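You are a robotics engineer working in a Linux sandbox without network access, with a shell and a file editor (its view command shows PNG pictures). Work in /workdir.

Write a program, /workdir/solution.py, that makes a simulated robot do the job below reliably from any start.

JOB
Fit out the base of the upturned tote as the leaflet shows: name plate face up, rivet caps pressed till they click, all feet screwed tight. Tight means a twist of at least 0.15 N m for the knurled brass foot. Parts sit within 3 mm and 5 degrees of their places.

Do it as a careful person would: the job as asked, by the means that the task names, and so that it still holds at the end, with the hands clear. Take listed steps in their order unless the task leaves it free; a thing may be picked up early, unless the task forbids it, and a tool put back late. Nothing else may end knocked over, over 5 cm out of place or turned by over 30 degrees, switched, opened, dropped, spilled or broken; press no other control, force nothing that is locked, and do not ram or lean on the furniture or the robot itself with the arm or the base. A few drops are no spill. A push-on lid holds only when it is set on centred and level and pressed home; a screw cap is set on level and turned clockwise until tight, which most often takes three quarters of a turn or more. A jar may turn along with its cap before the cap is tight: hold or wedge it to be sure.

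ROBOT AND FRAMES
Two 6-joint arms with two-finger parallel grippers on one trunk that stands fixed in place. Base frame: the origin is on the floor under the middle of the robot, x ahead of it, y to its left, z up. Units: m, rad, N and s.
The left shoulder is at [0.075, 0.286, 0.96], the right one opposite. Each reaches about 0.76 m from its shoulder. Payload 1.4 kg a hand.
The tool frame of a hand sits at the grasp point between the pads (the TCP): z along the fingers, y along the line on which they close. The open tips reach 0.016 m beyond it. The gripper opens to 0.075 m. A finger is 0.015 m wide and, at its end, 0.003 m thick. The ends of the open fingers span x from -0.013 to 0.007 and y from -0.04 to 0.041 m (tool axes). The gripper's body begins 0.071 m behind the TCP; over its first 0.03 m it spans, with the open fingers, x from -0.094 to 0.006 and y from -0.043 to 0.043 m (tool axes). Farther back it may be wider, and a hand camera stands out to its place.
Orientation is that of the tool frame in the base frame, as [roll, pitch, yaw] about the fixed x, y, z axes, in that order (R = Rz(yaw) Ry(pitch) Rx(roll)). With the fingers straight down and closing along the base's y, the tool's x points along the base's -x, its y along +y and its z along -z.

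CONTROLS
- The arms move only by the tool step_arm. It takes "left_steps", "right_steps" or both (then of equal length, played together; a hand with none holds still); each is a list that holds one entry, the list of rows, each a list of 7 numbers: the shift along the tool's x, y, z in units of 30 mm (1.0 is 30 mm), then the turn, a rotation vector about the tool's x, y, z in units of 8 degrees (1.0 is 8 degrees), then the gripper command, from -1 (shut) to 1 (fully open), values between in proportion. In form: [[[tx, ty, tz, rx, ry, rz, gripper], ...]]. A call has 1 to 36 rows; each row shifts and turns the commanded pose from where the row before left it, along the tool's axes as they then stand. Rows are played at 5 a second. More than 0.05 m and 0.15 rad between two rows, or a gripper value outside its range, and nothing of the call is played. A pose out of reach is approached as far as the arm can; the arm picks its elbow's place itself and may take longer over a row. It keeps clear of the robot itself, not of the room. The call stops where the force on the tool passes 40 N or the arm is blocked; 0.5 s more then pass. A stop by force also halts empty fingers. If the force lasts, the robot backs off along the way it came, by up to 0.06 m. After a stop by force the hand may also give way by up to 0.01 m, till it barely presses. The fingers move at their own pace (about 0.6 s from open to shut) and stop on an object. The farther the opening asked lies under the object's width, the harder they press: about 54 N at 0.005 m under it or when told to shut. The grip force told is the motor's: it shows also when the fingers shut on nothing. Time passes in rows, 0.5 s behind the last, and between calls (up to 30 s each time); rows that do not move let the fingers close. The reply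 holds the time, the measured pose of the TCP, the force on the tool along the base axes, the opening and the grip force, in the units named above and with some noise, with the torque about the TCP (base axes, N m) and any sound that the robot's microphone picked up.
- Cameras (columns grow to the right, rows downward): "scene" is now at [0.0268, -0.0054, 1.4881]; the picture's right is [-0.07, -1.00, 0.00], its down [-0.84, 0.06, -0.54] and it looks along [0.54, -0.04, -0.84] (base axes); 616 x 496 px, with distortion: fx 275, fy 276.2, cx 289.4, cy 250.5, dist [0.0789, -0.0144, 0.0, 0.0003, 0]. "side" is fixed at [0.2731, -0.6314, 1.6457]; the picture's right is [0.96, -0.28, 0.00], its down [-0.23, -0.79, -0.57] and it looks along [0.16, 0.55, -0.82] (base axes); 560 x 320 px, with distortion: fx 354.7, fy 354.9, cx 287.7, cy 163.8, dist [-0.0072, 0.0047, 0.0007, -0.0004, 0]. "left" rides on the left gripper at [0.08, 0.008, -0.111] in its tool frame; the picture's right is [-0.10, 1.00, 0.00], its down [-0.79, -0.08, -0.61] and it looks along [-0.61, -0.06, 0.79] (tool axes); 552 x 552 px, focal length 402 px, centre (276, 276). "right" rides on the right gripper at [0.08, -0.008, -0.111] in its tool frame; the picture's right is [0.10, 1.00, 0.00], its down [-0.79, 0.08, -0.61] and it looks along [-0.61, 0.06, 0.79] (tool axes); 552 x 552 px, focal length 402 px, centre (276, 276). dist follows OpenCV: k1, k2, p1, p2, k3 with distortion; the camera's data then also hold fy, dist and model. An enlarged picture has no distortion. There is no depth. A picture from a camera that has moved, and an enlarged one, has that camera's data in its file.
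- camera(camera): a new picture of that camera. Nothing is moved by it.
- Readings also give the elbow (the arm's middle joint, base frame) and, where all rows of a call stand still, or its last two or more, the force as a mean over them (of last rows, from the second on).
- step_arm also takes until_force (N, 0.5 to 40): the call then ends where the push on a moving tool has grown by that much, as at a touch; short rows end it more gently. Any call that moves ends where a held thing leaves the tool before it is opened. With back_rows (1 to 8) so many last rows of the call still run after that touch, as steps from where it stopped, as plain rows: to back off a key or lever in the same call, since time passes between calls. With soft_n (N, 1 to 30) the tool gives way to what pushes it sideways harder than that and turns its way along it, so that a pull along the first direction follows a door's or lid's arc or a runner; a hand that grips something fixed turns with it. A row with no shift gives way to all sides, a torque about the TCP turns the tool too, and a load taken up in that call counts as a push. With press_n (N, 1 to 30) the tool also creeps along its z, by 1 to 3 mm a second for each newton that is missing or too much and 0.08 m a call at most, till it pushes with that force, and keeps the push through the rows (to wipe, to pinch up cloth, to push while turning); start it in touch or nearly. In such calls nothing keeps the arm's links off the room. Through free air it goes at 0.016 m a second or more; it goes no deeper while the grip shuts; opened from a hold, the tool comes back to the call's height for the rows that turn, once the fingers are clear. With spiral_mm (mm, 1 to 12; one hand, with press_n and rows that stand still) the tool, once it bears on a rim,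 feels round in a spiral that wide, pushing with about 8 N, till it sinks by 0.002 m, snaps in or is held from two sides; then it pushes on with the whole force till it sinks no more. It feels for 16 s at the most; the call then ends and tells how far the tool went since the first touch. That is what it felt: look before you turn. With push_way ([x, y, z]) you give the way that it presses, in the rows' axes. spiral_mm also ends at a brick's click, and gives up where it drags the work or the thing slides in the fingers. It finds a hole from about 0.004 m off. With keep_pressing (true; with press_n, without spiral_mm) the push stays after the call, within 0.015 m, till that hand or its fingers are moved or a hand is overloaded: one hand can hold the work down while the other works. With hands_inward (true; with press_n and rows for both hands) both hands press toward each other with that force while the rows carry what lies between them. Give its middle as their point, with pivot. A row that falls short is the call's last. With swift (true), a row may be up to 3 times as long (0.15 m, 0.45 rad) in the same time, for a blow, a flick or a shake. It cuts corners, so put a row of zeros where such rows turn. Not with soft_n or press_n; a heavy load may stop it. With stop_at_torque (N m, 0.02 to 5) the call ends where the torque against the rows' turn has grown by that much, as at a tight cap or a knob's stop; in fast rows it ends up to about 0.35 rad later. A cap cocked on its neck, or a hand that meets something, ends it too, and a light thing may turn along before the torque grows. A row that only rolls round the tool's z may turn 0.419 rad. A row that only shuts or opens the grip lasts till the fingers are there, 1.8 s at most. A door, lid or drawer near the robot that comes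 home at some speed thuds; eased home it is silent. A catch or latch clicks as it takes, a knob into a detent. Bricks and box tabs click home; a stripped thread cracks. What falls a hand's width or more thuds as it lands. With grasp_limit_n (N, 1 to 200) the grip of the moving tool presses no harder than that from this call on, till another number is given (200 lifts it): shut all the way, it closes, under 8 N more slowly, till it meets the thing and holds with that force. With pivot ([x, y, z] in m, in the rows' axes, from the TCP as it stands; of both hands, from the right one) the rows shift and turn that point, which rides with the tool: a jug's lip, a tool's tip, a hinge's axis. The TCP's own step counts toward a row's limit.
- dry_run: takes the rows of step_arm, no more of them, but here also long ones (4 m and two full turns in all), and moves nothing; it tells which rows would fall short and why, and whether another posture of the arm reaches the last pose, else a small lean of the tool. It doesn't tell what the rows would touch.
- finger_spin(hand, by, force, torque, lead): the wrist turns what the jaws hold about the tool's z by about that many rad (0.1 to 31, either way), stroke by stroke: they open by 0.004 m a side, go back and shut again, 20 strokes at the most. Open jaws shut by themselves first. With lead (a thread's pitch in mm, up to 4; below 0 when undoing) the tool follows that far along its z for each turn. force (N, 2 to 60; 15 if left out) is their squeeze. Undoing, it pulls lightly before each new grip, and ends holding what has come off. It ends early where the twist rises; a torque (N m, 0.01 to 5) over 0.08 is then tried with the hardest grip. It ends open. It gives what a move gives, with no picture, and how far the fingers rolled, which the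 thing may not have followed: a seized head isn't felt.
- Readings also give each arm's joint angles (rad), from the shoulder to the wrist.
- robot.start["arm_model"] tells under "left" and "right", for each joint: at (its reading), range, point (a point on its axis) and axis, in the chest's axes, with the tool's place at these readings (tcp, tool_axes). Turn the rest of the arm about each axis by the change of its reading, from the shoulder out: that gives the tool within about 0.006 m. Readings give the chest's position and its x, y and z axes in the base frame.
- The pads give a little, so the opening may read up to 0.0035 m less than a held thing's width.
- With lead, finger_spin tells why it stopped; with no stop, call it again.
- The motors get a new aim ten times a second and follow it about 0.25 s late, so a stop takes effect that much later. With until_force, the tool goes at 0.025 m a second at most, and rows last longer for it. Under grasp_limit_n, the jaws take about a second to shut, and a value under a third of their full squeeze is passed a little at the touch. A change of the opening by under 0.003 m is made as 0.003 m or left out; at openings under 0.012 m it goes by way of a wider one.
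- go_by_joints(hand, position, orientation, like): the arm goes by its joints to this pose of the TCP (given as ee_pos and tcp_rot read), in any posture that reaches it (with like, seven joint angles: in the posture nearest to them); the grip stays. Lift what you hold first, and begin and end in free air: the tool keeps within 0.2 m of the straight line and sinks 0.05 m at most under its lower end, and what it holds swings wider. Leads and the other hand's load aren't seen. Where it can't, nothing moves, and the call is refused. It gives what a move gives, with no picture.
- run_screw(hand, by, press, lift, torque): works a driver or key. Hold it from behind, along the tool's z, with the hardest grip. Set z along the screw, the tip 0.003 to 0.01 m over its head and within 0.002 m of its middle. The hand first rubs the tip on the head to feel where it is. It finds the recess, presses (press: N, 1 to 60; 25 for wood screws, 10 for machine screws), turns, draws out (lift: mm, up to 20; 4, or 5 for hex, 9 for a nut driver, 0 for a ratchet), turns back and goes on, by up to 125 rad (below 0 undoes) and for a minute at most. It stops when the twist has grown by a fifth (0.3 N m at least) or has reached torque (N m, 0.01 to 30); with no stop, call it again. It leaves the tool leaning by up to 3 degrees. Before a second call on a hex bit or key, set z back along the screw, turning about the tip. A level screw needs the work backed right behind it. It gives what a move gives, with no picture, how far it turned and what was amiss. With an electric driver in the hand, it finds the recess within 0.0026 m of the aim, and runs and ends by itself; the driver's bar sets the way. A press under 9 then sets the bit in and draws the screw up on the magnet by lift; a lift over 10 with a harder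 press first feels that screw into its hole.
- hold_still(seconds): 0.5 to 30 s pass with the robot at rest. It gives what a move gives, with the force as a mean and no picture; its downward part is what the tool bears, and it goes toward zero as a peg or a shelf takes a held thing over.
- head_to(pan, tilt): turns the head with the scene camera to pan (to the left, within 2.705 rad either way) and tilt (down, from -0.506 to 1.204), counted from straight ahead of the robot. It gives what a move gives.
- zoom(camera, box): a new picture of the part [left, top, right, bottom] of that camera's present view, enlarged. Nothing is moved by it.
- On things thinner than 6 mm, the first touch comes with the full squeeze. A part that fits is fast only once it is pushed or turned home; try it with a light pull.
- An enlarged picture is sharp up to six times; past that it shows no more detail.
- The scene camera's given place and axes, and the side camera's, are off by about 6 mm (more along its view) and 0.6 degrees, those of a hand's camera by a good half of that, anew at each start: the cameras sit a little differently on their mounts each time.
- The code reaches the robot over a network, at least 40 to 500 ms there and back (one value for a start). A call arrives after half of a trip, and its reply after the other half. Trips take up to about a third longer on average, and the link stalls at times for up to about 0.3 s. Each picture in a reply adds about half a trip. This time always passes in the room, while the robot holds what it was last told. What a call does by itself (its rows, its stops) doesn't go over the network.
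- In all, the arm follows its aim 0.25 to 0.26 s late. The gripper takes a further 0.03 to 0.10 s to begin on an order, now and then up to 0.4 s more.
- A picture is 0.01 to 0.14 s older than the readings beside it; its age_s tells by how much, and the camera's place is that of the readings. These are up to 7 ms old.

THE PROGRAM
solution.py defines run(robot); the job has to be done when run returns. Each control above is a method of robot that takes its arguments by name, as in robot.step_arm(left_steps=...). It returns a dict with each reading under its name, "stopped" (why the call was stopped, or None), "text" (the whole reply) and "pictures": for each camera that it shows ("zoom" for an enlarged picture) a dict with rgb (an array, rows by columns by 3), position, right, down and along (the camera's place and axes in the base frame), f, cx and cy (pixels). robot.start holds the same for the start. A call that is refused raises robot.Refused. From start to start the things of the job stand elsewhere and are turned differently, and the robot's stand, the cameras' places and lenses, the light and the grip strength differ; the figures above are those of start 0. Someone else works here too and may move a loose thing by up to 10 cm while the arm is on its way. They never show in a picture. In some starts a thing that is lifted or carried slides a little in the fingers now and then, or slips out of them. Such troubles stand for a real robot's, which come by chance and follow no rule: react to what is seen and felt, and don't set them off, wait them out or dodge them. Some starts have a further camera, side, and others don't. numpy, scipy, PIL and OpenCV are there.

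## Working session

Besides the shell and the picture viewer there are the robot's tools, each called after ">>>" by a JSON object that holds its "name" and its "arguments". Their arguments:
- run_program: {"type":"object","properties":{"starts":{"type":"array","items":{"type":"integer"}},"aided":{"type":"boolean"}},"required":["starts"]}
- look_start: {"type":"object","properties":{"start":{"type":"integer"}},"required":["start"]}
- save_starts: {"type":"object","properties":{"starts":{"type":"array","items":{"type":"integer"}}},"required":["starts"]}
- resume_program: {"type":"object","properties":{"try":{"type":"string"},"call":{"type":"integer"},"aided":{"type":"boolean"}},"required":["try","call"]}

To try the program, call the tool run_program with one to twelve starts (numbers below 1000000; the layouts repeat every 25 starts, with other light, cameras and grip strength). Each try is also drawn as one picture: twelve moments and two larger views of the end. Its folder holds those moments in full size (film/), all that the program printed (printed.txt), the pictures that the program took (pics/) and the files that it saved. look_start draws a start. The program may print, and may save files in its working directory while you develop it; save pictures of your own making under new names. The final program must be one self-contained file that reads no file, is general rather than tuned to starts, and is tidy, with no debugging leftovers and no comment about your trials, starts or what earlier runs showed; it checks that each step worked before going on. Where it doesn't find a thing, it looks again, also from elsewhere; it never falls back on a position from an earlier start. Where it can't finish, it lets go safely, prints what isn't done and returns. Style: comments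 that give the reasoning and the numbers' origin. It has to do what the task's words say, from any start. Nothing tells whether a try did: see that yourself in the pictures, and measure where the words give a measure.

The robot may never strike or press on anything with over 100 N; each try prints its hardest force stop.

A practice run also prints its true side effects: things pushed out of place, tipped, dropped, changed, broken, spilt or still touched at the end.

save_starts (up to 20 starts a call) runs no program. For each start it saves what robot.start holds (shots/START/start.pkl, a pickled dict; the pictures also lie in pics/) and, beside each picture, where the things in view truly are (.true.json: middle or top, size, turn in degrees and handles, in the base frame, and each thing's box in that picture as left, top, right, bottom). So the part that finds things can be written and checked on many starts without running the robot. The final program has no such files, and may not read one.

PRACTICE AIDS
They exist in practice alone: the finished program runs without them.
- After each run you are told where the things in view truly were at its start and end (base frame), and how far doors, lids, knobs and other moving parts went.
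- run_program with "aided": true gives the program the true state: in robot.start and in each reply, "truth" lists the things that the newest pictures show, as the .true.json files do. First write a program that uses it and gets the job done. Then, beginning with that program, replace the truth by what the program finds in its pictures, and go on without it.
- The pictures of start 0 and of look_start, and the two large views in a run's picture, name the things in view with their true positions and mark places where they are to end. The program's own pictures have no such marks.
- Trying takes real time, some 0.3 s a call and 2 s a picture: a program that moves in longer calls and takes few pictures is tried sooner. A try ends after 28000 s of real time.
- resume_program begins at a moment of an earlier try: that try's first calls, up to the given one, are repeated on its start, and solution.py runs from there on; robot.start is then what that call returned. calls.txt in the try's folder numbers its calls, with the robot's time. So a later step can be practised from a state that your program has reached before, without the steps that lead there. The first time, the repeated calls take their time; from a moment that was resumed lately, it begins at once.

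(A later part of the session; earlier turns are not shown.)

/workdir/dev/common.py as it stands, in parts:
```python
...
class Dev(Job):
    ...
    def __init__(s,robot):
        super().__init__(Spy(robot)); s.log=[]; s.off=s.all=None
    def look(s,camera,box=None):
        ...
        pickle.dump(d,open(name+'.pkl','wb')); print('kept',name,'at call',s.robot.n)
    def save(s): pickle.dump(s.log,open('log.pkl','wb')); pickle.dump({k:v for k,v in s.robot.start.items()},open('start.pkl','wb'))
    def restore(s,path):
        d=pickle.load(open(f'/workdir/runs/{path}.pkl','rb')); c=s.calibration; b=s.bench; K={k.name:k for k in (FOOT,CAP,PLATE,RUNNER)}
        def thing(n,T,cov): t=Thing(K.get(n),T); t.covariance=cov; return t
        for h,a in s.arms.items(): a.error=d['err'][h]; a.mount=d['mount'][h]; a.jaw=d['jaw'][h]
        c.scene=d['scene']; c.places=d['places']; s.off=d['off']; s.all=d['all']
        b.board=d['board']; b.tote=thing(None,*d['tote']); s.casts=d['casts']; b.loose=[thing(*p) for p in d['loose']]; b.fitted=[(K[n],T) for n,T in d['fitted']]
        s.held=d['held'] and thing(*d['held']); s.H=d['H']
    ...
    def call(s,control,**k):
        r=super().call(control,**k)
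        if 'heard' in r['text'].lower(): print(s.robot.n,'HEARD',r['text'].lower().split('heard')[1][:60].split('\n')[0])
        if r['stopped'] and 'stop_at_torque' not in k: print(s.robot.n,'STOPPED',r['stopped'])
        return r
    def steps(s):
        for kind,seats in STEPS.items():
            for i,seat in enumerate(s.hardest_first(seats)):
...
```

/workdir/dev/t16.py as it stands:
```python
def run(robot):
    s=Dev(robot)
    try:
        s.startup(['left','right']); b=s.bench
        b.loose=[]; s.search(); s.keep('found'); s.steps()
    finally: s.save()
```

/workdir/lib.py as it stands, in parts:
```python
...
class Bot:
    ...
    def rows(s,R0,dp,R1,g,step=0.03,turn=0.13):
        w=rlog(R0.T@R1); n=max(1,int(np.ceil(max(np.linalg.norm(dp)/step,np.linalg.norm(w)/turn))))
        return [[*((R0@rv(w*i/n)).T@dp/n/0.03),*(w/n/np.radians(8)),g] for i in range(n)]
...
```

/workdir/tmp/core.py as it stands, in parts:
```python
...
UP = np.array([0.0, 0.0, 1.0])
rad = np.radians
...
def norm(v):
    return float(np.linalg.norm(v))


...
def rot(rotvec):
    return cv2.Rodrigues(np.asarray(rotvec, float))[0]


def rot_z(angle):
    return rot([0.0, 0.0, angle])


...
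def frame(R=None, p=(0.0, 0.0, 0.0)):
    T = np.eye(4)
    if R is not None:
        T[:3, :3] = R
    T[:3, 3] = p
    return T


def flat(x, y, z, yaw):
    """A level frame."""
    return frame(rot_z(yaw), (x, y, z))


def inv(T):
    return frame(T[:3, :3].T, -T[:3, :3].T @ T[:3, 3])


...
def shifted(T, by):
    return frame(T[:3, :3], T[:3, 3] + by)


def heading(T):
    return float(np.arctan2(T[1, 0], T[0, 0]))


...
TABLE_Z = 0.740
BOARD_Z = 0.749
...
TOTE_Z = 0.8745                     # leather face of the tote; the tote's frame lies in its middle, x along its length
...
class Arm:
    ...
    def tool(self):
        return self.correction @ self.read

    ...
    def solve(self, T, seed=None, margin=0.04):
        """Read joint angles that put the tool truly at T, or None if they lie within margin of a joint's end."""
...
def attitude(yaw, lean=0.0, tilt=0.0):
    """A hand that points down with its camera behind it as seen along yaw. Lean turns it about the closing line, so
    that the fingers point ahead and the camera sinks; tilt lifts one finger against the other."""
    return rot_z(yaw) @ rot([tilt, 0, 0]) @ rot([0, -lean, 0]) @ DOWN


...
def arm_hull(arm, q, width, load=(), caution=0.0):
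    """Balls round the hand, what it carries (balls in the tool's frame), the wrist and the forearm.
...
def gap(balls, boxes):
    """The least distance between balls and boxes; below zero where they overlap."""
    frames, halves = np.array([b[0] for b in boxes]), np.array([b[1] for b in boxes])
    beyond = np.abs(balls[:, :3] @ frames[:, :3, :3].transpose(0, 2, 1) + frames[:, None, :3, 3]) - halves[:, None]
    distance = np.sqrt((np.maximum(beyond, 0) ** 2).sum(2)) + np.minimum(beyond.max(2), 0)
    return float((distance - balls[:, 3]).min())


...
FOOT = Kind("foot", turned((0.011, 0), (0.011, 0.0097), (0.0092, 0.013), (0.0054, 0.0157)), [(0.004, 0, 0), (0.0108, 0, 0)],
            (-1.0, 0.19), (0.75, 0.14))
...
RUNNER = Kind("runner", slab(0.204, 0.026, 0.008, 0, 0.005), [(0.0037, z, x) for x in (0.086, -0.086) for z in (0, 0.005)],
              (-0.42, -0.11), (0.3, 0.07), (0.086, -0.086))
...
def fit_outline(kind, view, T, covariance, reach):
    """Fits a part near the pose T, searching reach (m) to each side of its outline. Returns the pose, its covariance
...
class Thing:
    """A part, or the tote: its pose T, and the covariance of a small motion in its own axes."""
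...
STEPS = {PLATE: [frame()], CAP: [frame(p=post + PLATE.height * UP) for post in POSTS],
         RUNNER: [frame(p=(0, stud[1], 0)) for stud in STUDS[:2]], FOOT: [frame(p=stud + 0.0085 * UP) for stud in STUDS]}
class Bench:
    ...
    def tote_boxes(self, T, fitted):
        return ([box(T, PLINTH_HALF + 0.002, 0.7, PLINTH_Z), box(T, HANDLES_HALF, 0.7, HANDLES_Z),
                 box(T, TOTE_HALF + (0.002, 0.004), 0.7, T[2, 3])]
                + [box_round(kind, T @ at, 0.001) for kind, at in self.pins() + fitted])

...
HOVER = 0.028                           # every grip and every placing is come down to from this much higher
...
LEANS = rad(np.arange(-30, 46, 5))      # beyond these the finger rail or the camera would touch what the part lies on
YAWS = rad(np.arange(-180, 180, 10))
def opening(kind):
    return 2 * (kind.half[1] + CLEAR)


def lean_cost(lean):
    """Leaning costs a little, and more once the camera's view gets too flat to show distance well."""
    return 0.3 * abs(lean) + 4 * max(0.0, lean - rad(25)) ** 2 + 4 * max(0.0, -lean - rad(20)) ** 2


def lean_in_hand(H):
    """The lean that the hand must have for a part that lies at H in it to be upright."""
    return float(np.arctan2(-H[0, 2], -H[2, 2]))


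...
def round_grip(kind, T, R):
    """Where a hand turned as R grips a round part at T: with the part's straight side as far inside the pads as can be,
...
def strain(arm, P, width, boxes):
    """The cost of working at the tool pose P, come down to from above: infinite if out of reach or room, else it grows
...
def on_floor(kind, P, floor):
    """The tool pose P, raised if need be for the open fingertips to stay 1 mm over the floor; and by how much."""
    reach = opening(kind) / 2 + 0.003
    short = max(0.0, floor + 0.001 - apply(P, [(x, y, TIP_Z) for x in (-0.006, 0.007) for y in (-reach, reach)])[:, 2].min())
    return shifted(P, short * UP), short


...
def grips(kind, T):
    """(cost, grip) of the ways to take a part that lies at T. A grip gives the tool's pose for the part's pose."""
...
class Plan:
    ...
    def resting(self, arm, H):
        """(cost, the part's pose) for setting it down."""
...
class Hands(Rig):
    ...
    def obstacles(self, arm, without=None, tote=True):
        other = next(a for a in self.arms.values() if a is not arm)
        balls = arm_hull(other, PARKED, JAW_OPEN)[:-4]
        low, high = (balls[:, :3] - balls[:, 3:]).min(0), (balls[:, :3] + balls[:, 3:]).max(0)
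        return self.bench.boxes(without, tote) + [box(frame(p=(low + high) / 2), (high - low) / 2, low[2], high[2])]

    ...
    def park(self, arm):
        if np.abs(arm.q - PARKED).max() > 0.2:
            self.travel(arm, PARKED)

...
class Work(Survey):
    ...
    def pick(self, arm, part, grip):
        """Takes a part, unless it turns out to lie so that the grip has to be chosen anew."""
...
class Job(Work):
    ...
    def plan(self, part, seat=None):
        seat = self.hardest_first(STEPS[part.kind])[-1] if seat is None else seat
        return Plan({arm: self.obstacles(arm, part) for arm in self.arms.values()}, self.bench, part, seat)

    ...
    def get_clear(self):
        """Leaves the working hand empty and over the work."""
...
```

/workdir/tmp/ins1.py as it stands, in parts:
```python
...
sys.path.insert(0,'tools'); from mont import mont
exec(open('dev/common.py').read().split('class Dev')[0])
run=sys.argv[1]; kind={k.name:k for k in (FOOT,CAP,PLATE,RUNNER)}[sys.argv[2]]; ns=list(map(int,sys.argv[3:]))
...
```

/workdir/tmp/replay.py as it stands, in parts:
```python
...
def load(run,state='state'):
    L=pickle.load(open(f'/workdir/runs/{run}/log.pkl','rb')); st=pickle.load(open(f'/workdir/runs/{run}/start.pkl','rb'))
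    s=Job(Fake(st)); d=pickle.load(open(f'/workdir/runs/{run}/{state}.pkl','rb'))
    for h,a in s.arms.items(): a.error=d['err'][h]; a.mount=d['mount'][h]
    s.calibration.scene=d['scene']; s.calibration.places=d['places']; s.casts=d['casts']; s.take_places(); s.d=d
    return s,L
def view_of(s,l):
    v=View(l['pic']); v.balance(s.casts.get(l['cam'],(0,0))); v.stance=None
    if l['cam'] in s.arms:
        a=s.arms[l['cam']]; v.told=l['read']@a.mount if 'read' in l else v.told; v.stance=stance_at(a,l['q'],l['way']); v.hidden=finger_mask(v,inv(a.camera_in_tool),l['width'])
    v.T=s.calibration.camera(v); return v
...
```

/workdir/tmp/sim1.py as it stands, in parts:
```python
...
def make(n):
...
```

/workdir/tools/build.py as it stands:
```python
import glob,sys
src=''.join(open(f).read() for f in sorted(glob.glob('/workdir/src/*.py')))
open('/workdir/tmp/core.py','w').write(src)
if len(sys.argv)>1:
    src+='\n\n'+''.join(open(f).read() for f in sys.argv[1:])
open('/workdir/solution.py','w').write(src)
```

View /workdir/tmp/o.png

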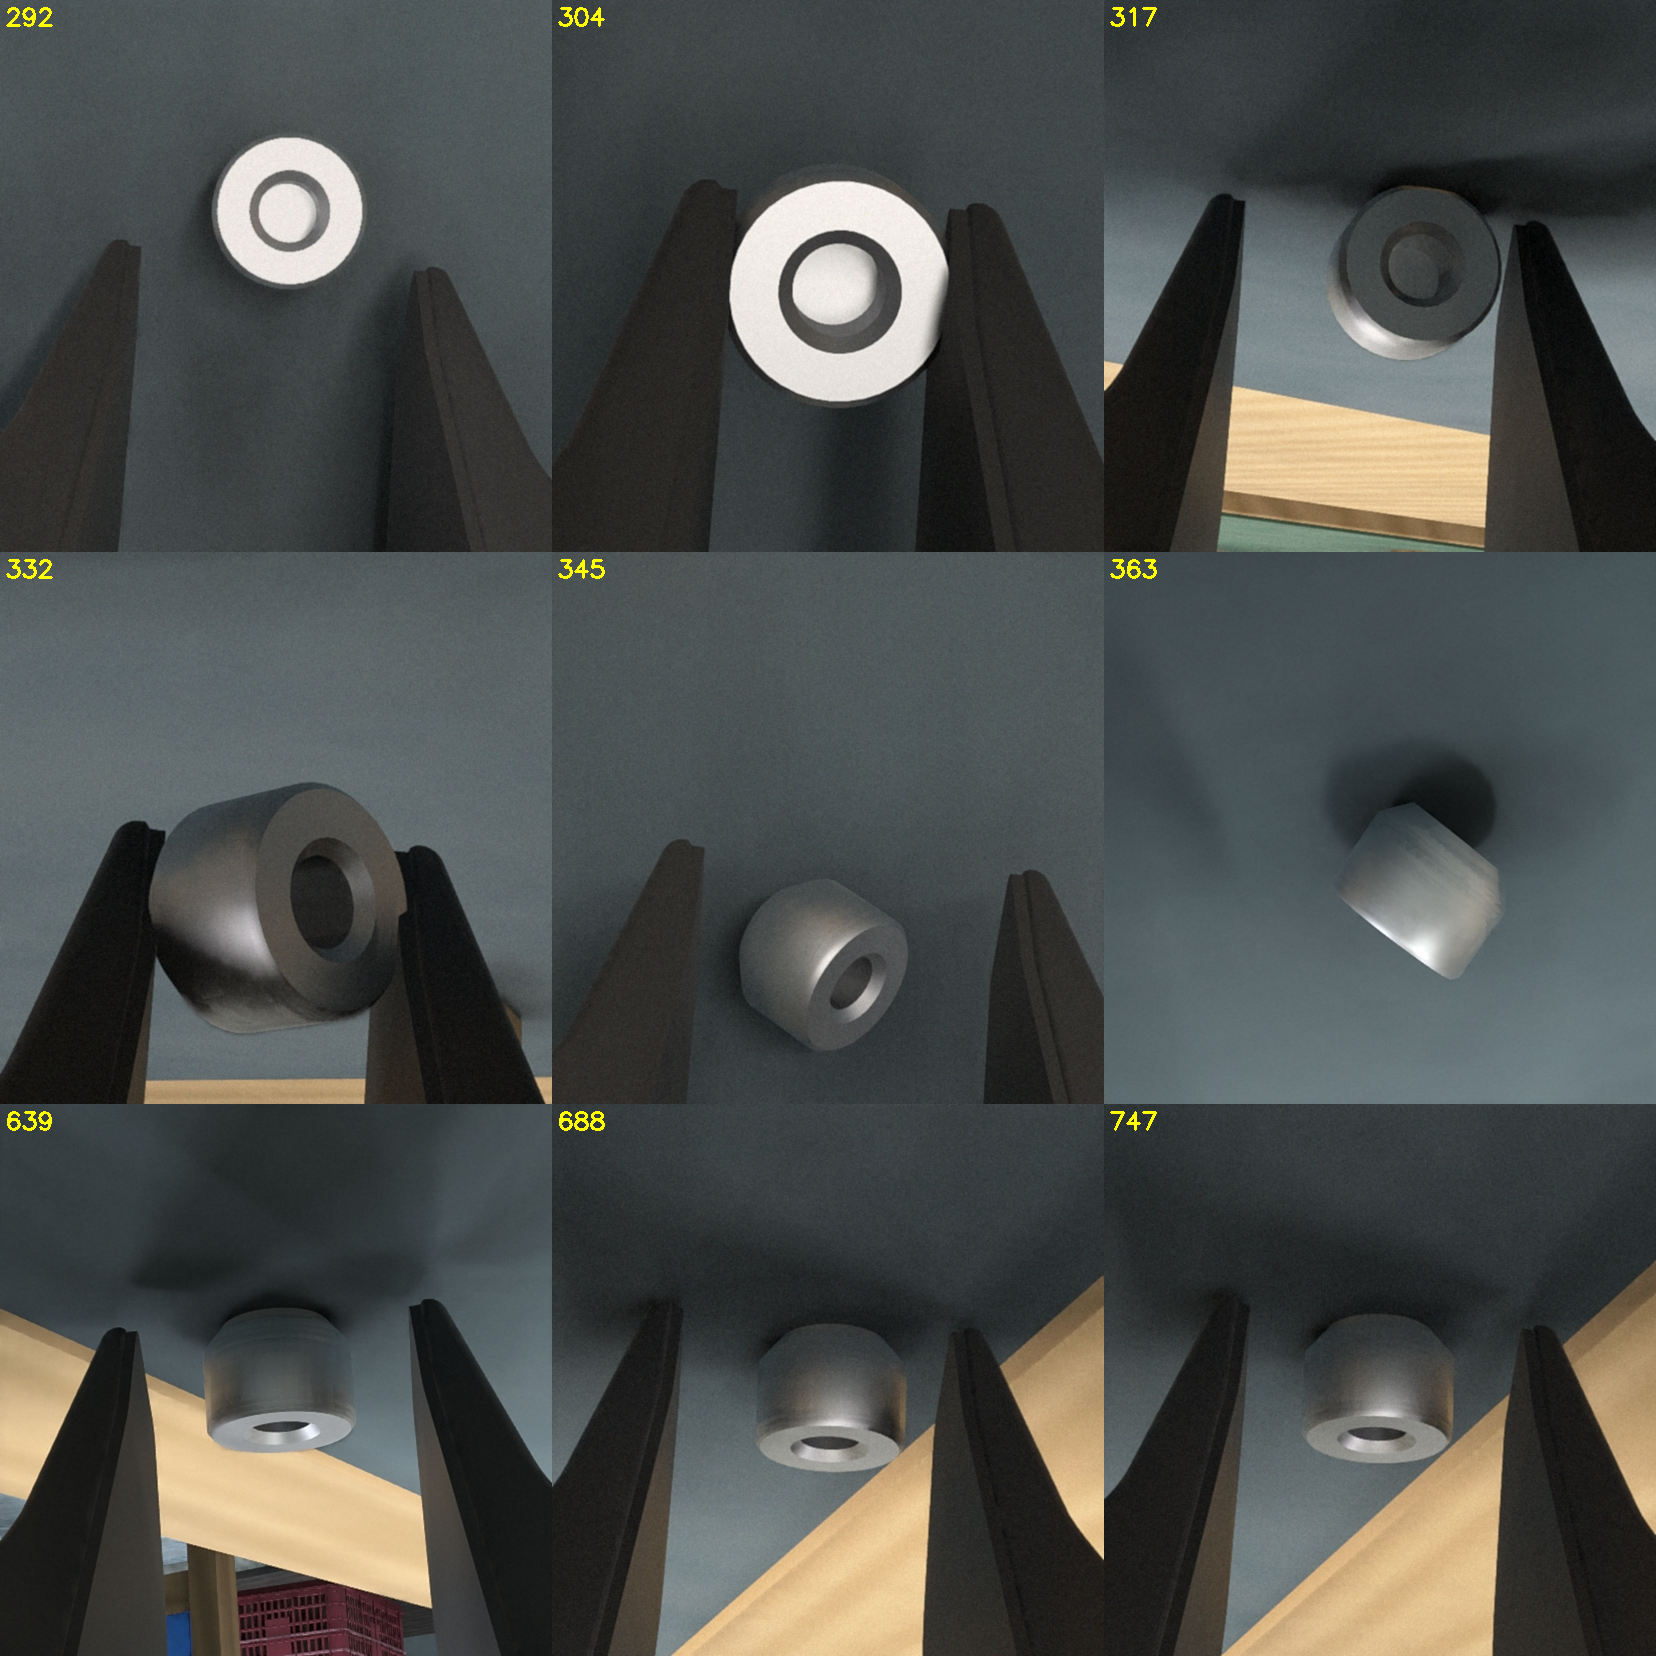

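```bash
cd /workdir && grep -n -B8 -A4 "held up" runs/042_start9/printed.txt | cut -c1-200; sed -n 483,520p runs/042_start9/calls.txt | tr '\n' ';'; echo; sed -n 1263,1303p runs/042_start9/calls.txt | tr '\n' ';'; cat tmp/rg1.py
```

```text
128-470 inspect cap left -0.64 [326.4, -107.7, 756.8] 97
129-473 inspect cap left -0.24 [273.3, -164.9, 755.3] 69
130-479 inspect cap right -0.07 [569.6, -106.9, 756.6] 95
131-482 search right 1.9 16.6
132-483 places [20.2, 23.1, 24.0, 24.7, 24.8, 24.0, 24.7, 25.6, 24.8, 24.8, 9.2]
133-483 room [27.7, -62.6] 15
134-483 aside foot [413.8, -278.1, 749.0] 0.08 inf True
135-486 spot foot 1.14 [0.5, 0.2, 0.0] 0
136:Fitting a cap: the hand is held up.
137-510 spot foot 0.84 [-2.5, -0.9, -5.3] 0
138-518 seated cap False [31.0, -0.4, 5.0] 0.8
139-526 inspect cap left 1.78 [346.6, 120.8, 759.0] 180
140-526 places [20.0, 23.0, 23.0, 23.8, 23.8, 23.0, 23.8, 24.6, 23.8, 23.9, 8.2]
--
353-kept foot1 at call 1249
354-1249 choose foot [399.3, 250.4, 749.0] left 0.22 -20
355-1253 spot foot 0.87 [1.4, -5.1, 0.0] 0
356-1263 going on 0.11 True -20
357-1270 aim [[-0.0, 0.2]] over [[0.4, 0.2, 17.5]]
358-1274 dab [[0.6, 0.3, 14.0]] [[0.6, 0.3, 13.0]] 0.42 [-84.7, -36.9, 19.5] 44.0 2
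359-1283 aim [[0.0, 0.1]] over [[0.8, 1.3, 17.9]]
360-1287 dab [[1.0, 1.8, 15.0]] [[1.2, 1.9, 14.8]] 0.01 [-84.5, -35.9, 20.5] 44.0 2
361:Fitting a foot: the hand is held up.
362-1298 spot foot 1.14 [-0.9, -0.7, -3.9] 0
363-1303 choose foot [343.4, 61.2, 749.0] right 0.0 0
364-1307 spot foot 0.95 [-1.2, 11.0, 6.0] 180
365-1307 choose foot [582.0, -12.4, 746.7] left 4.23 71
483 1036.9 s camera;484 1058.2 s step_arm;485 1062.2 s step_arm;486 1062.3 s zoom;487 1064.0 s step_arm;488 1064.1 s zoom;489 1065.1 s step_arm;490 1065.2 s zoom;491 1066.6 s step_arm;492 1067.7 s step_arm;493 1067.8 s zoom;494 1083.3 s step_arm;495 1086.2 s step_arm;496 1087.0 s step_arm;497 1088.2 s step_arm;498 1089.1 s step_arm;499 1090.0 s step_arm;500 1091.2 s step_arm;501 1108.4 s step_arm;502 1116.2 s step_arm;503 1116.9 s step_arm;504 1117.7 s step_arm;505 1118.9 s step_arm;506 1119.8 s step_arm;507 1120.6 s step_arm;508 1121.8 s step_arm;509 1122.9 s step_arm;510 1123.0 s zoom;511 1128.8 s step_arm;512 1129.8 s head_to;513 1129.9 s camera;514 1130.3 s zoom;515 1137.5 s step_arm;516 1138.8 s step_arm;517 1138.9 s camera;518 1139.1 s zoom;519 1146.2 s step_arm;520 1147.2 s head_to;
1263 2742.0 s zoom;1264 2750.2 s step_arm;1265 2751.2 s step_arm;1266 2751.3 s camera;1267 2751.5 s zoom;1268 2752.7 s step_arm;1269 2752.8 s camera;1270 2753.0 s zoom;1271 2754.2 s step_arm;1272 2755.6 s step_arm;1273 2755.7 s camera;1274 2755.8 s zoom;1275 2756.9 s step_arm;1276 2757.7 s step_arm;1277 2758.4 s step_arm;1278 2758.5 s camera;1279 2758.7 s zoom;1280 2759.5 s step_arm;1281 2760.3 s step_arm;1282 2760.3 s camera;1283 2760.5 s zoom;1284 2761.8 s step_arm;1285 2763.1 s step_arm;1286 2763.2 s camera;1287 2763.4 s zoom;1288 2764.4 s step_arm;1289 2765.2 s step_arm;1290 2766.0 s step_arm;1291 2767.5 s step_arm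;1292 2779.7 s step_arm;1293 2780.8 s step_arm;1294 2781.8 s step_arm;1295 2782.6 s step_arm;1296 2783.9 s step_arm;1297 2785.1 s step_arm;1298 2785.2 s zoom;1299 2793.8 s step_arm;1300 2795.1 s step_arm;1301 2796.2 s head_to;1302 2796.2 s camera;1303 2796.8 s zoom;import sys; sys.path.insert(0,'tmp')
from replay import *
s,L=load('036_start7','runner0'); b=restore(s)
part=[p for p in b.loose if p.kind is RUNNER][0]
print([(t['centre'],t['yaw'],t['tilt']) for t in L[-1]['truth'] if 'runner' in t['name']], b.tote.T[:3,3],np.degrees(heading(b.tote.T)))
part.T=flat(.5133,.0691,BOARD_Z,rad(12))
seat=[x for x in STEPS[RUNNER] if not any(k is RUNNER and norm((at-x)[:2,3])<.01 for k,at in b.fitted)][0]
print(apply(inv(b.tote.T),part.T[:3,3]),[(p.kind.name,p.T[:2,3]) for p in b.loose])
for arm in s.arms.values():
    boxes=s.obstacles(arm,part); out=[]
    for own,grip in grips(RUNNER,part.T):
        P=grip(part.T); q=arm.solve(P,margin=.06)
        if q is None: continue
        balls=arm_hull(arm,q,opening(RUNNER),caution=.06)+(0,0,.0015,0)
        g=[gap(balls,[x]) for x in boxes]; H=inv(P)@part.T
        out.append((round(min(g)*1000,1),int(np.argmin(g)),round(np.degrees(lean_in_hand(H))),round(inv(H)[0,3]*1000),round(own,2)))
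    print(arm.hand,len(out),sorted(out)[::-1][:8])
```

```bash
cd /workdir && python3 - <<'E'
s=open('dev/common.py').read()
s=s.replace("""        r=super().call(control,**k)
""","""        r=super().call(control,**k)
        s.moves.append(dict(n=s.robot.n,control=control,args=k,reply={a:b for a,b in r.items() if a not in('pictures','truth')}))
        odd=[l for l in r['text'].split('\\n') if not any(l.startswith(x) for x in('time','left_','right_','chest','head','left joints','right joints','stops so')) and l.strip()]
        if odd and not r['stopped'] and control=='step_arm' and 'heard' not in r['text'].lower(): print(s.robot.n,'ODD',[o[:150] for o in odd])
""").replace("s.log=[]; s.off=s.all=None","s.log=[]; s.moves=[]; s.off=s.all=None").replace("def save(s): ","def save(s): pickle.dump(s.moves,open('moves.pkl','wb')); ")
open('dev/common.py','w').write(s)
E
cat > dev/t20.py <<'E'
class D2(Dev):
    def settle(s,arm,P,*a,**k):
        print('settle to',P[:3,3]); 
        try: super().settle(arm,P,*a,**k)
        finally: print('  end miss',((P-arm.tool)[:3,3]*1000).round(1))
    def call(s,control,**k):
        r=super().call(control,**k)
        if control=='step_arm':
            a=s.arms['left']; rows=np.array(k.get('left_steps',[[[0]*7]])[0]); print(s.robot.n,len(rows),'sum',(rows[:,:3].sum(0)*30).round(1),(rows[:,3:6].sum(0)*8).round(1),'tool',a.tool[:3,3],'q',a.q,'F',a.force)
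        return r
def run(robot):
    s=D2(robot)
    try:
        s.restore('042_start0/found'); b=s.bench; arm=s.arms['left']; s.park(s.arms['right']); s.park(arm)
        part=max([p for p in b.loose if p.kind is RUNNER],key=lambda p:p.T[0,3])
        for own,grip in grips(RUNNER,part.T):
            P=grip(part.T); H=inv(P)@part.T
            if round(np.degrees(lean_in_hand(H)))==40 and abs(own-lean_cost(rad(40)))<1e-6 and P[1,2]<0: break
        for i in range(2):
            try: s.pick(arm,part,grip); break
            except Trouble as t: print(t); s.get_clear(); s.park(arm)
    finally: s.save()
E
python3 tools/build.py dev/common.py dev/t20.py
```

```text
(no output)
```

>>> {"name": "run_program", "arguments": {"starts": [0], "aided": true}}

```text
start 0: the program ran to its end; ended at 56 s after 26 calls; force stops 0; side effects: ft runner1 is still touched; picture: runs/043_start0/film.png
truly, at the start (base frame, m): upturned tote bag middle [0.546, -0.061, 0.818], turned 11.0 degrees; leather runner middle [0.5, 0.167, 0.759], turned -93.0 degrees; leather runner middle [0.566, 0.164, 0.759], turned -93.0 degrees; brass name plate middle [0.539, -0.335, 0.758], turned -93.0 degrees; rivet cap middle [0.503, -0.25, 0.754], turned -39.0 degrees; rivet cap middle [0.497, -0.442, 0.754], turned 101.0 degrees; knurled brass foot middle [0.303, 0.128, 0.748], turned -172.0 degrees; knurled brass foot middle [0.333, -0.077, 0.757], turned 146.0 degrees; knurled brass foot middle [0.313, -0.142, 0.752], turned -161.0 degrees; knurled brass foot middle [0.475, -0.211, 0.757], turned 61.0 degrees; tote job board middle [0.476, -0.087, 0.748], turned -93.0 degrees
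truly, at the end (base frame, m): upturned tote bag middle [0.546, -0.061, 0.818], turned 11.0 degrees; leather runner middle [0.5, 0.167, 0.759], turned -93.0 degrees; leather runner middle [0.565, 0.164, 0.787], turned -92.0 degrees; brass name plate middle [0.539, -0.335, 0.758], turned -93.0 degrees; rivet cap middle [0.503, -0.25, 0.754], turned -39.0 degrees; rivet cap middle [0.497, -0.442, 0.754], turned 101.0 degrees; knurled brass foot middle [0.303, 0.128, 0.748], turned -172.0 degrees; knurled brass foot middle [0.333, -0.077, 0.757], turned 146.0 degrees; knurled brass foot middle [0.313, -0.142, 0.752], turned -161.0 degrees; knurled brass foot middle [0.475, -0.211, 0.757], turned 61.0 degrees; tote job board middle [0.476, -0.087, 0.748], turned -93.0 degrees; tote leaflet middle [0.858, -0.082, 0.873], turned -88.0 degrees
-7.7 -0.2  0.8]
7 1 sum [-0.5 -4.6  4.2] [ 0.  -0.1 -0.3] tool [0.5485 0.209  0.7965] q [ 0.056  1.026  1.044  0.997  0.852 -1.546] F [6.8 0.2 0.3]
  end miss [6.7 6.5 2.7]
the hand is held up
8 2 sum [0. 0. 0.] [0. 0. 0.] tool [0.5483 0.2089 0.7962] q [ 0.056  1.028  1.044  0.998  0.852 -1.546] F [ 3.7   0.47 -0.01]
9 36 sum [ 268.4 -149.2 -307.8] [-23.6  29.6 -77.2] tool [0.235  0.4178 0.9994] q [-0.504 -0.07   1.812  1.389  1.463 -0.737] F [4.3 3.  3. ]
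10 6 sum [ 62.9 -12.6 -10.8] [ -4.5   3.9 -13.1] tool [0.1703 0.4136 1.0122] q [-0.606 -0.251  1.927  1.466  1.564 -0.606] F [0.2 0.9 2.2]
11 2 sum [0. 0. 0.] [0. 0. 0.] tool [0.1702 0.4137 1.0122] q [-0.607 -0.251  1.927  1.464  1.564 -0.604] F [1.01 0.33 0.98]
12 36 sum [-318.8  128.9  232.2] [ 23.9 -26.9  76.2] tool [0.5208 0.2856 0.8497] q [-0.068  0.845  1.138  1.101  0.976 -1.396] F [0.3 0.5 1.1]
13 7 sum [-25.7  24.6  85.5] [ 3.8 -6.7 14. ] tool [0.5552 0.2172 0.7961] q [ 0.04   1.059  0.979  1.031  0.857 -1.552] F [ 3.6 -0.4 -1. ]
settle to [0.5552 0.2156 0.7993]
  end miss [-0.  -1.6  3.2]
14 spot runner 1.18 [4.5, 2.4, 0.0] 0
settle to [0.5598 0.218  0.7853]
15 2 sum [9.  2.7 6.9] [ 0.3 -0.2 -0. ] tool [0.5585 0.2168 0.7847] q [ 0.038  1.103  0.939  1.037  0.853 -1.564] F [-12.3  -0.3   0.6]
  end miss [1.3 1.2 0.5]
settle to [0.5597 0.2173 0.7691]
17 2 sum [12.3 -1.4 13.2] [-0.2 -0.3 -0.5] tool [0.5602 0.2166 0.7694] q [ 0.037  1.136  0.941  1.004  0.848 -1.564] F [ 0.4 -0.9  0.5]
  end miss [-0.4  0.7 -0.3]
settle to [0.5604 0.2177 0.7694]
19 1 sum [-4.   3.1 -6.1] [-1.  -0.1  0.6] tool [0.5602 0.217  0.7678] q [ 0.033  1.134  0.953  0.991  0.845 -1.56 ] F [-1.9 -0.8  0.1]
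20 1 sum [-0.3  0.5 -1.7] [-0.1  0.3  0.4] tool [0.5603 0.2166 0.7707] q [ 0.033  1.121  0.965  0.984  0.845 -1.564] F [10.6  1.4 -2.3]
21 1 sum [ 4.4 -1.7  3.7] [ 0.6  0.1 -0.8] tool [0.5595 0.2181 0.7704] q [ 0.03   1.122  0.962  0.99   0.845 -1.56 ] F [-2.4  0.5  0.5]
22 1 sum [-0.7  0.4  1.5] [0.2 0.  0.4] tool [0.5609 0.2191 0.7702] q [ 0.033  1.122  0.963  0.984  0.85  -1.56 ] F [ 1.7  0.5 -0.4]
23 1 sum [-0.5 -0.3  1. ] [ 0.2 -0.2  0. ] tool [0.5601 0.2186 0.7696] q [ 0.035  1.124  0.965  0.986  0.848 -1.569] F [-0.2 -0.4  1.6]
  end miss [ 0.2 -0.9 -0.2]
24 2 sum [0. 0. 0.] [0. 0. 0.] tool [0.56   0.2187 0.7699] q [ 0.035  1.124  0.962  0.99   0.85  -1.567] F [-2.43 -0.06  0.41]
25 3 sum [-23.3   4.6 -26.4] [-0.7  0.   0.6] tool [0.5598 0.2182 0.7987] q [ 0.035  1.079  0.93   1.063  0.848 -1.567] F [10.6  0.9 -1.3]
```

```bash
cd /workdir && head -14 runs/043_start0/printed.txt | cut -c1-220; python3 - <<'E'
import pickle,numpy as np
M=pickle.load(open('/workdir/runs/043_start0/moves.pkl','rb'))
for m in M[4:7]: print(m['n'],[ (k,np.round(v,2).tolist()[0][-2:]) for k,v in m['args'].items()]); print(m['reply']['text'][:900]); print()
E
```

```text
1 1 sum [0 0 0] [0 0 0] tool [0.2672 0.0764 1.0219] q [0.757 0.284 1.323 1.497 1.574 0.754] F [ 0.2 -0.7 -0.3]
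2 34 sum [ 87.2 355.3  11.2] [-1.5  1.3 -0.1] tool [0.1688 0.4148 1.0128] q [-0.604 -0.257  1.929  1.464  1.576 -0.609] F [1.4 0.1 1.3]
3 2 sum [0. 0. 0.] [0. 0. 0.] tool [0.1684 0.4146 1.0121] q [-0.606 -0.258  1.932  1.463  1.576 -0.611] F [1.15 0.46 0.54]
4 36 sum [-319.7  129.3  231.7] [ 24.2 -27.2  75.5] tool [0.5232 0.2853 0.8538] q [-0.068  0.848  1.115  1.115  0.969 -1.396] F [-0.8 -0.6  0. ]
5 7 sum [-25.9  24.6  85.8] [ 3.8 -6.8 13.9] tool [0.5619 0.2196 0.7995] q [ 0.033  1.084  0.916  1.063  0.852 -1.552] F [ 7.7  0.5 -0.3]
settle to [0.5552 0.2156 0.7993]
6 1 sum [-6.  -7.1 -0.8] [0.4 0.1 0.5] tool [0.5512 0.2127 0.7963] q [ 0.047  1.051  0.997  1.031  0.852 -1.553] F [-7.7 -0.2  0.8]
7 1 sum [-0.5 -4.6  4.2] [ 0.  -0.1 -0.3] tool [0.5485 0.209  0.7965] q [ 0.056  1.026  1.044  0.997  0.852 -1.546] F [6.8 0.2 0.3]
  end miss [6.7 6.5 2.7]
the hand is held up
8 2 sum [0. 0. 0.] [0. 0. 0.] tool [0.5483 0.2089 0.7962] q [ 0.056  1.028  1.044  0.998  0.852 -1.546] F [ 3.7   0.47 -0.01]
9 36 sum [ 268.4 -149.2 -307.8] [-23.6  29.6 -77.2] tool [0.235  0.4178 0.9994] q [-0.504 -0.07   1.812  1.389  1.463 -0.737] F [4.3 3.  3. ]
10 6 sum [ 62.9 -12.6 -10.8] [ -4.5   3.9 -13.1] tool [0.1703 0.4136 1.0122] q [-0.606 -0.251  1.927  1.466  1.564 -0.606] F [0.2 0.9 2.2]
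11 2 sum [0. 0. 0.] [0. 0. 0.] tool [0.1702 0.4137 1.0122] q [-0.607 -0.251  1.927  1.464  1.564 -0.604] F [1.01 0.33 0.98]
5 [('left_steps', [[-0.1, 0.11, 0.42, 0.07, -0.13, 0.25, -0.04], [-0.09, 0.1, 0.42, 0.06, -0.13, 0.25, -0.04]])]
time: 21.4
left_ee_pos: [0.5748, 0.2064, 0.8082]
left_tcp_rot: [3.056, 0.719, 1.496]
left_wrist_force: [7.7, 0.5, -0.3]
left_torque: [0.07, 0.09, 0.06]
left_width: 0.036
left_grasp_force: 0.1
left_joint angles: [0.033, 1.084, 0.0, 0.916, 1.063, 0.852, -1.552]
left_elbow: [0.313, 0.2921, 1.083]
right_ee_pos: [0.1838, -0.4153, 1.0072]
right_tcp_rot: [-3.14, 0.003, 3.14]
right_wrist_force: [0.7, -1.3, 1.0]
right_torque: [0.0, 0.01, -0.02]
right_width: 0.075
right_grasp_force: 0.0
right_joint angles: [-0.602, -0.258, 0.0, 1.941, 1.456, 1.571, -0.6]
right_elbow: [0.0211, -0.2729, 1.2149]
left joints allow a turn about the tool's z of: [0.349, -0.698]
chest position: [-0.0002, 0.0002, 0.96]
chest axes: [[1.0, 0.0, 0.0], [0.0, 1.0, 0.0], [0.0, 0.0, 1.0]]
head pan, tilt: [-0.075, 0.997]

6 [('left_steps', [[-0.2, -0.24, -0.03, 0.05, 0.01, 0.06, -0.04]])]
time: 22.4
left_ee_pos: [0.5637, 0.1995, 0.8045]
left_tcp_rot: [3.074, 0.719, 1.492]
left_wrist_force: [-7.7, -0.2, 0.8]
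left_torque: [-0.03, -0.1, -0.04]
left_width: 0.036
left_grasp_force: 0.0
left_joint angles: [0.047, 1.051, 0.0, 0.997, 1.031, 0.852, -1.553]
left_elbow: [0.3092, 0.2881, 1.0909]
right_ee_pos: [0.1838, -0.4153, 1.0072]
right_tcp_rot: [-3.14, 0.003, 3.14]
right_wrist_force: [1.4, -1.1, 0.6]
right_torque: [0.0, 0.02, -0.03]
right_width: 0.075
right_grasp_force: 0.1
right_joint angles: [-0.602, -0.258, 0.0, 1.941, 1.456, 1.571, -0.6]
right_elbow: [0.0211, -0.2729, 1.2149]
left joints allow a turn about the tool's z of: [0.349, -0.873]
chest position: [-0.0002, 0.0002, 0.96]
chest axes: [[1.0, 0.0, 0.0], [0.0, 1.0, 0.0], [0.0, 0.0, 1.0]]
head pan, tilt: [-0.075, 0.997]

7 [('left_steps', [[-0.02, -0.15, 0.14, 0.0, -0.01, -0.04, -0.04]])]
time: 23.3
left_ee_pos: [0.5608, 0.1958, 0.8048]
left_tcp_rot: [3.063, 0.719, 1.483]
left_wrist_force: [6.8, 0.2, 0.3]
left_torque: [-0.04, 0.03, -0.02]
left_width: 0.036
left_grasp_force: 0.0
left_joint angles: [0.056, 1.026, 0.0, 1.044, 0.997, 0.852, -1.546]
left_elbow: [0.305, 0.286, 1.097]
right_ee_pos: [0.1839, -0.4153, 1.0072]
right_tcp_rot: [-3.14, 0.003, 3.14]
right_wrist_force: [0.9, -0.8, 0.3]
right_torque: [0.01, 0.05, 0.02]
right_width: 0.075
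right_grasp_force: 0.0
right_joint angles: [-0.6, -0.258, 0.0, 1.941, 1.456, 1.571, -0.6]
right_elbow: [0.0211, -0.2729, 1.2149]
left joints allow a turn about the tool's z of: [0.349, -1.047]
chest position: [-0.0002, 0.0002, 0.96]
chest axes: [[1.0, 0.0, 0.0], [0.0, 1.0, 0.0], [0.0, 0.0, 1.0]]
head pan, tilt: [-0.075, 0.997]
```

```bash
cd /workdir && cp -r src src_bak4 && cat tmp/offl.py && cat > tmp/n1.py <<'E'
import sys; sys.path.insert(0,'tmp')
from replay import *
s,L=load('042_start0','runner0'); b=restore(s); arm=s.arms['left']
part=[p for p in b.loose if p.kind is RUNNER][0]; b.loose.remove(part)
l=L[-1]; H=l['H']; print(H, np.degrees(lean_in_hand(H)))
seat=[x for x in STEPS[RUNNER] if not any(k is RUNNER and norm((at-x)[:2,3])<.01 for k,at in b.fitted)][0]
boxes=s.obstacles(arm,part)
for turn in (0,np.pi):
  for roll in rad([0,-5,5]):
    P=b.tote.T@seat@frame(rot_z(turn)@rot([roll,0,0]))@inv(H); P,short=on_floor(RUNNER,P,TOTE_Z)
    q=arm.solve(P,margin=0); q2=arm.solve(shifted(P,HOVER*UP),margin=0)
    print(round(turn,1),round(roll,2),short,q,q2,None if q is None else gap(arm_hull(arm,q,opening(RUNNER),caution=.06)+(0,0,.0015,0),boxes))
pl=s.plan(part,seat); print([(round(c,2),T[:2,3],round(np.degrees(heading(T)))) for c,T in pl.spots])
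for c,spot in pl.spots:
    for turn in (0,np.pi):
        P,short=on_floor(RUNNER,spot@flat(0,0,0,turn)@inv(H),BOARD_Z); q=arm.solve(P,margin=0)
        print(round(short,4),q,None if q is None else round(gap(arm_hull(arm,q,opening(RUNNER),caution=.06)+(0,0,.0015,0),boxes),4))
E
python3 tools/build.py dev/common.py dev/t16.py; python3 tmp/n1.py
```

```text
import sys,pickle,time,json,glob; sys.path.insert(0,'/workdir/tmp')
from core import *
np.set_printoptions(precision=3,suppress=True)
def truth(s):
    seen={}
    for f in glob.glob(f'shots/{s}/pics/*.true.json'):
        for t in json.load(open(f))['things']: seen[(t['name'],tuple(t['centre']))]=t
    return list(seen.values())
def bench_of(TT):
    g=lambda n:[t for t in TT if n in t['name']]
    b=Bench(); t=g('bag')[0]; b.tote=Thing(None,flat(*t['centre'][:2],TOTE_Z,rad(t['yaw'])))
    t=g('plate')[0]; P=flat(*t['centre'][:2],REST_Z,rad(t['yaw'])); b.board=P@frame(p=(-0.245,-0.075,0))
    b.loose=[Thing(PLATE,P)]+[Thing(RUNNER,flat(*t['centre'][:2],REST_Z,rad(t['yaw']))) for t in g('runner')]
    for k in (FOOT,CAP):
        for t in g(k.name): b.loose.append(Thing(k,flat(*t['centre'][:2],BOARD_Z if t['centre'][2]>0.751 else TABLE_Z,0)))
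    return b
[[ 0.939 -0.003  0.343 -0.039]
 [-0.002 -1.    -0.004  0.   ]
 [ 0.343  0.004 -0.939  0.003]
 [ 0.     0.     0.     1.   ]] -20.050780332720976
0 0.0 0.0017789873073169593 None None None
0 -0.09 0.00350754723833413 None None None
0 0.09 0.0036041616563009526 None None None
3.1 0.0 0.0017583854276159716 None None None
3.1 -0.09 0.0033086294338673383 None None None
3.1 0.09 0.0035828252291946194 None None None
[(np.float64(1.31), array([0.387, 0.163]), -92), (np.float64(0.84), array([0.385, 0.103]), -122), (np.float64(1.88), array([0.386, 0.133]), -62), (np.float64(1.16), array([0.355, 0.104]), -92), (np.float64(0.81), array([ 0.403, -0.317]), -62), (np.float64(0.84), array([ 0.373, -0.316]), -92)]
0.0021 [0.238 0.595 2.104 0.313 1.208 1.793] 0.0025
0.0021 [ 0.568  0.767  1.767  0.732  1.851 -1.004] 0.0025
0.0021 [0.397 0.748 1.797 0.595 1.205 1.405] 0.0025
0.0021 [ 0.726  0.748  1.798  0.595  1.895 -1.387] -0.0073
0.0021 None None
0.0021 [ 0.574  0.917  1.477  0.996  1.718 -0.475] 0.0025
0.0021 [0.438 0.555 2.184 0.203 1.229 2.004] 0.0025
0.0021 [ 0.739  0.807  1.691  0.817  1.815 -0.829] -0.0175
0.0021 None None
0.0021 None None
0.0021 None None
0.0021 None None
```

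```bash
cd /workdir && cat > tmp/n2.py <<'E'
import sys; sys.path.insert(0,'tmp')
from sim1 import *
s=make(3); b=s.bench; s.home=b.tote.T
print('tote',b.tote.T[:2,3],np.degrees(heading(b.tote.T)),'board',b.board[:2,3],[(p.kind.name,p.T[:3,3].round(3),round(np.degrees(p.tilt))) for p in b.loose])
part=min([p for p in b.loose if p.kind is FOOT],key=lambda p:norm(p.T[:2,3]-(0.641,0.024)))
places={(0,0,0):b.tote.T}
for d in (0.037,0.06):
  for way in (90,135,180,225,270):
    for turn in (0,-15,15,-25,25): places[(d,way,turn)]=shifted(s.home,d*rot_z(rad(way))[:,0])@frame(rot_z(rad(turn)))
poses=[]
for arm in s.arms.values():
    boxes=s.obstacles(arm,part,tote=False)
    for yaw,lean,tilt in itertools.product(YAWS,LEANS,rad([0,-10,10,-18,18])):
        P=round_grip(FOOT,part.T,attitude(yaw,lean,tilt)); P=on_floor(FOOT,P,TABLE_Z)[0]
        if np.isfinite(strain(arm,P,opening(FOOT),boxes)):
            poses.append((arm.hand,*np.degrees([yaw,lean,tilt]).round(),arm_hull(arm,arm.solve(P),opening(FOOT),caution=.06)))
print(len(poses))
for k,T in places.items():
    tb=b.tote_boxes(T,[]); out=[]
    for t in (0,10,18):
        c=[(round(1000*gap(p[-1],tb)),*p[:-1]) for p in poses if abs(p[3])==t]; out.append(max(c) if c else None)
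    if max(o[0] for o in out if o)>-3 or k==(0,0,0): print(k,[tuple(x if isinstance(x,str) else int(x) for x in o) if o else None for o in out])
E
python3 tmp/n2.py
```

```text
tote [ 0.495 -0.02 ] -90.0 board [0.475 0.   ] [('plate', array([ 0.55 , -0.245,  0.757]), 0), ('runner', array([0.487, 0.255, 0.757]), 0), ('runner', array([0.553, 0.255, 0.757]), 0), ('foot', array([0.369, 0.101, 0.749]), 0), ('foot', array([0.641, 0.024, 0.74 ]), 0), ('foot', array([ 0.457, -0.32 ,  0.749]), 0), ('foot', array([ 0.611, -0.103,  0.749]), 0), ('cap', array([ 0.356, -0.127,  0.749]), 0), ('cap', array([ 0.533, -0.307,  0.749]), 0)]
65
(0, 0, 0) [(-59, 'left', -20, 45, 0), (-10, 'left', -40, 45, -10), (-7, 'left', -40, 45, -18)]
(0.037, 135, 25) [(-31, 'left', -20, 40, 0), (4, 'left', -40, 45, -10), (8, 'left', -40, 45, -18)]
(0.037, 180, -15) [(-48, 'right', 20, 45, 0), (-2, 'left', -40, 45, -10), (2, 'left', -40, 45, -18)]
(0.037, 180, 15) [(-22, 'left', -20, 40, 0), (6, 'left', -40, 45, -10), (10, 'left', -40, 45, -18)]
(0.037, 180, -25) [(-47, 'left', -20, 40, 0), (-12, 'left', -40, 45, -10), (2, 'left', -40, 45, -18)]
(0.037, 180, 25) [(-14, 'left', -20, 40, 0), (22, 'left', -40, 45, -10), (27, 'left', -40, 45, -18)]
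(0.037, 225, 0) [(-32, 'left', -20, 45, 0), (7, 'left', -40, 45, -10), (10, 'left', -40, 45, -18)]
(0.037, 225, -15) [(-28, 'left', -20, 40, 0), (-3, 'left', -40, 45, -10), (9, 'left', -30, 40, -18)]
(0.037, 225, 15) [(-26, 'left', -20, 40, 0), (4, 'left', -40, 45, -10), (8, 'left', -40, 45, -18)]
(0.037, 225, -25) [(-38, 'left', -20, 40, 0), (-10, 'left', -40, 45, -10), (0, 'left', -40, 45, -18)]
(0.037, 225, 25) [(-9, 'left', -20, 40, 0), (23, 'left', -40, 45, -10), (28, 'left', -40, 45, -18)]
(0.037, 270, 0) [(-23, 'left', -20, 40, 0), (-5, 'left', -40, 45, -10), (7, 'left', -30, 40, -18)]
(0.037, 270, 15) [(-29, 'left', -20, 45, 0), (3, 'left', -40, 45, -10), (6, 'left', -40, 45, -18)]
(0.037, 270, 25) [(-28, 'left', -20, 40, 0), (7, 'left', -40, 45, -10), (12, 'left', -40, 45, -18)]
(0.06, 135, -15) [(-31, 'right', 20, 45, 0), (1, 'right', 40, 45, 10), (-19, 'right', 30, 45, 18)]
(0.06, 135, 15) [(-28, 'left', -20, 40, 0), (1, 'left', -40, 45, -10), (5, 'left', -40, 45, -18)]
(0.06, 135, -25) [(-31, 'right', 20, 45, 0), (5, 'right', 40, 45, 10), (-14, 'right', 30, 45, 18)]
(0.06, 135, 25) [(-23, 'left', -20, 40, 0), (6, 'left', -40, 45, -10), (11, 'left', -40, 45, -18)]
(0.06, 180, 0) [(-21, 'left', -20, 40, 0), (-2, 'left', -40, 45, -10), (1, 'left', -40, 45, -18)]
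(0.06, 180, -15) [(-31, 'right', 20, 45, 0), (2, 'left', -40, 45, -10), (6, 'left', -40, 45, -18)]
(0.06, 180, 15) [(-4, 'left', -20, 40, 0), (26, 'left', -40, 45, -10), (30, 'left', -40, 45, -18)]
(0.06, 180, -25) [(-31, 'right', 20, 45, 0), (9, 'left', -40, 45, -10), (13, 'left', -40, 45, -18)]
(0.06, 180, 25) [(-2, 'left', -20, 40, 0), (42, 'left', -40, 45, -10), (46, 'left', -40, 45, -18)]
(0.06, 225, 0) [(-16, 'left', -20, 45, 0), (21, 'left', -40, 45, -10), (25, 'left', -40, 45, -18)]
(0.06, 225, -15) [(-11, 'left', -20, 40, 0), (14, 'left', -30, 40, -10), (21, 'left', -30, 40, -18)]
(0.06, 225, 15) [(-6, 'left', -20, 40, 0), (24, 'left', -40, 45, -10), (29, 'left', -40, 45, -18)]
(0.06, 225, -25) [(-19, 'left', -20, 40, 0), (10, 'left', -40, 45, -10), (17, 'left', -40, 45, -18)]
(0.06, 225, 25) [(11, 'left', -20, 40, 0), (44, 'left', -40, 45, -10), (48, 'left', -40, 45, -18)]
(0.06, 270, 0) [(-23, 'left', -20, 40, 0), (1, 'left', -30, 40, -10), (7, 'left', -20, 40, -18)]
(0.06, 270, 15) [(-8, 'left', -20, 40, 0), (23, 'left', -40, 45, -10), (26, 'left', -40, 45, -18)]
(0.06, 270, -25) [(-29, 'left', -20, 45, 0), (-3, 'left', -40, 45, -10), (-1, 'left', -40, 45, -18)]
(0.06, 270, 25) [(-14, 'left', -20, 45, 0), (24, 'left', -40, 45, -10), (28, 'left', -40, 45, -18)]
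```

```bash
cd /workdir && cat >> tmp/n1.py <<'E'
print('---')
v=view_of(s,l); tool=v.T@inv(arm.camera_in_tool)
p=Thing(RUNNER,H,0.0004,0.0003,0.015,0.015)
T,cov,share=fit_outline(RUNNER,v,tool@H,p.covariance,0.002); H2=inv(tool)@T; print(share,H2)
part.T=H
for HH in (H,H2):
    pl=s.plan(part,seat); print([(round(c,2),T[:2,3],round(np.degrees(heading(T)))) for c,T in pl.spots]); print(pl.resting(arm,HH)[0])
    for c,spot in pl.spots:
      for turn in (0,np.pi):
        P,short=on_floor(RUNNER,spot@flat(0,0,0,turn)@inv(HH),BOARD_Z); q=arm.solve(P,margin=0.06)
        if q is not None: print(round(short,4),q,round(gap(arm_hull(arm,q,opening(RUNNER),caution=.06)+(0,0,.0015,0),boxes),4),strain(arm,P,opening(RUNNER),boxes))
E
python3 tmp/n1.py | sed -n '/---/,$p'
```

```text
---
0.9090909090909091 [[ 0.94  -0.013  0.34  -0.039]
 [-0.013 -1.    -0.004  0.   ]
 [ 0.34  -0.001 -0.94   0.003]
 [ 0.     0.     0.     1.   ]]
[(np.float64(0.48), array([ 0.403, -0.317]), -62), (np.float64(0.55), array([ 0.402, -0.347]), -122), (np.float64(0.55), array([ 0.373, -0.316]), -92), (np.float64(0.59), array([ 0.432, -0.348]), -92), (np.float64(0.63), array([ 0.405, -0.257]), -62), (np.float64(0.64), array([ 0.462, -0.349]), -62)]
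inf
[(np.float64(0.48), array([ 0.403, -0.317]), -62), (np.float64(0.55), array([ 0.402, -0.347]), -122), (np.float64(0.55), array([ 0.373, -0.316]), -92), (np.float64(0.59), array([ 0.432, -0.348]), -92), (np.float64(0.63), array([ 0.405, -0.257]), -62), (np.float64(0.64), array([ 0.462, -0.349]), -62)]
inf
```

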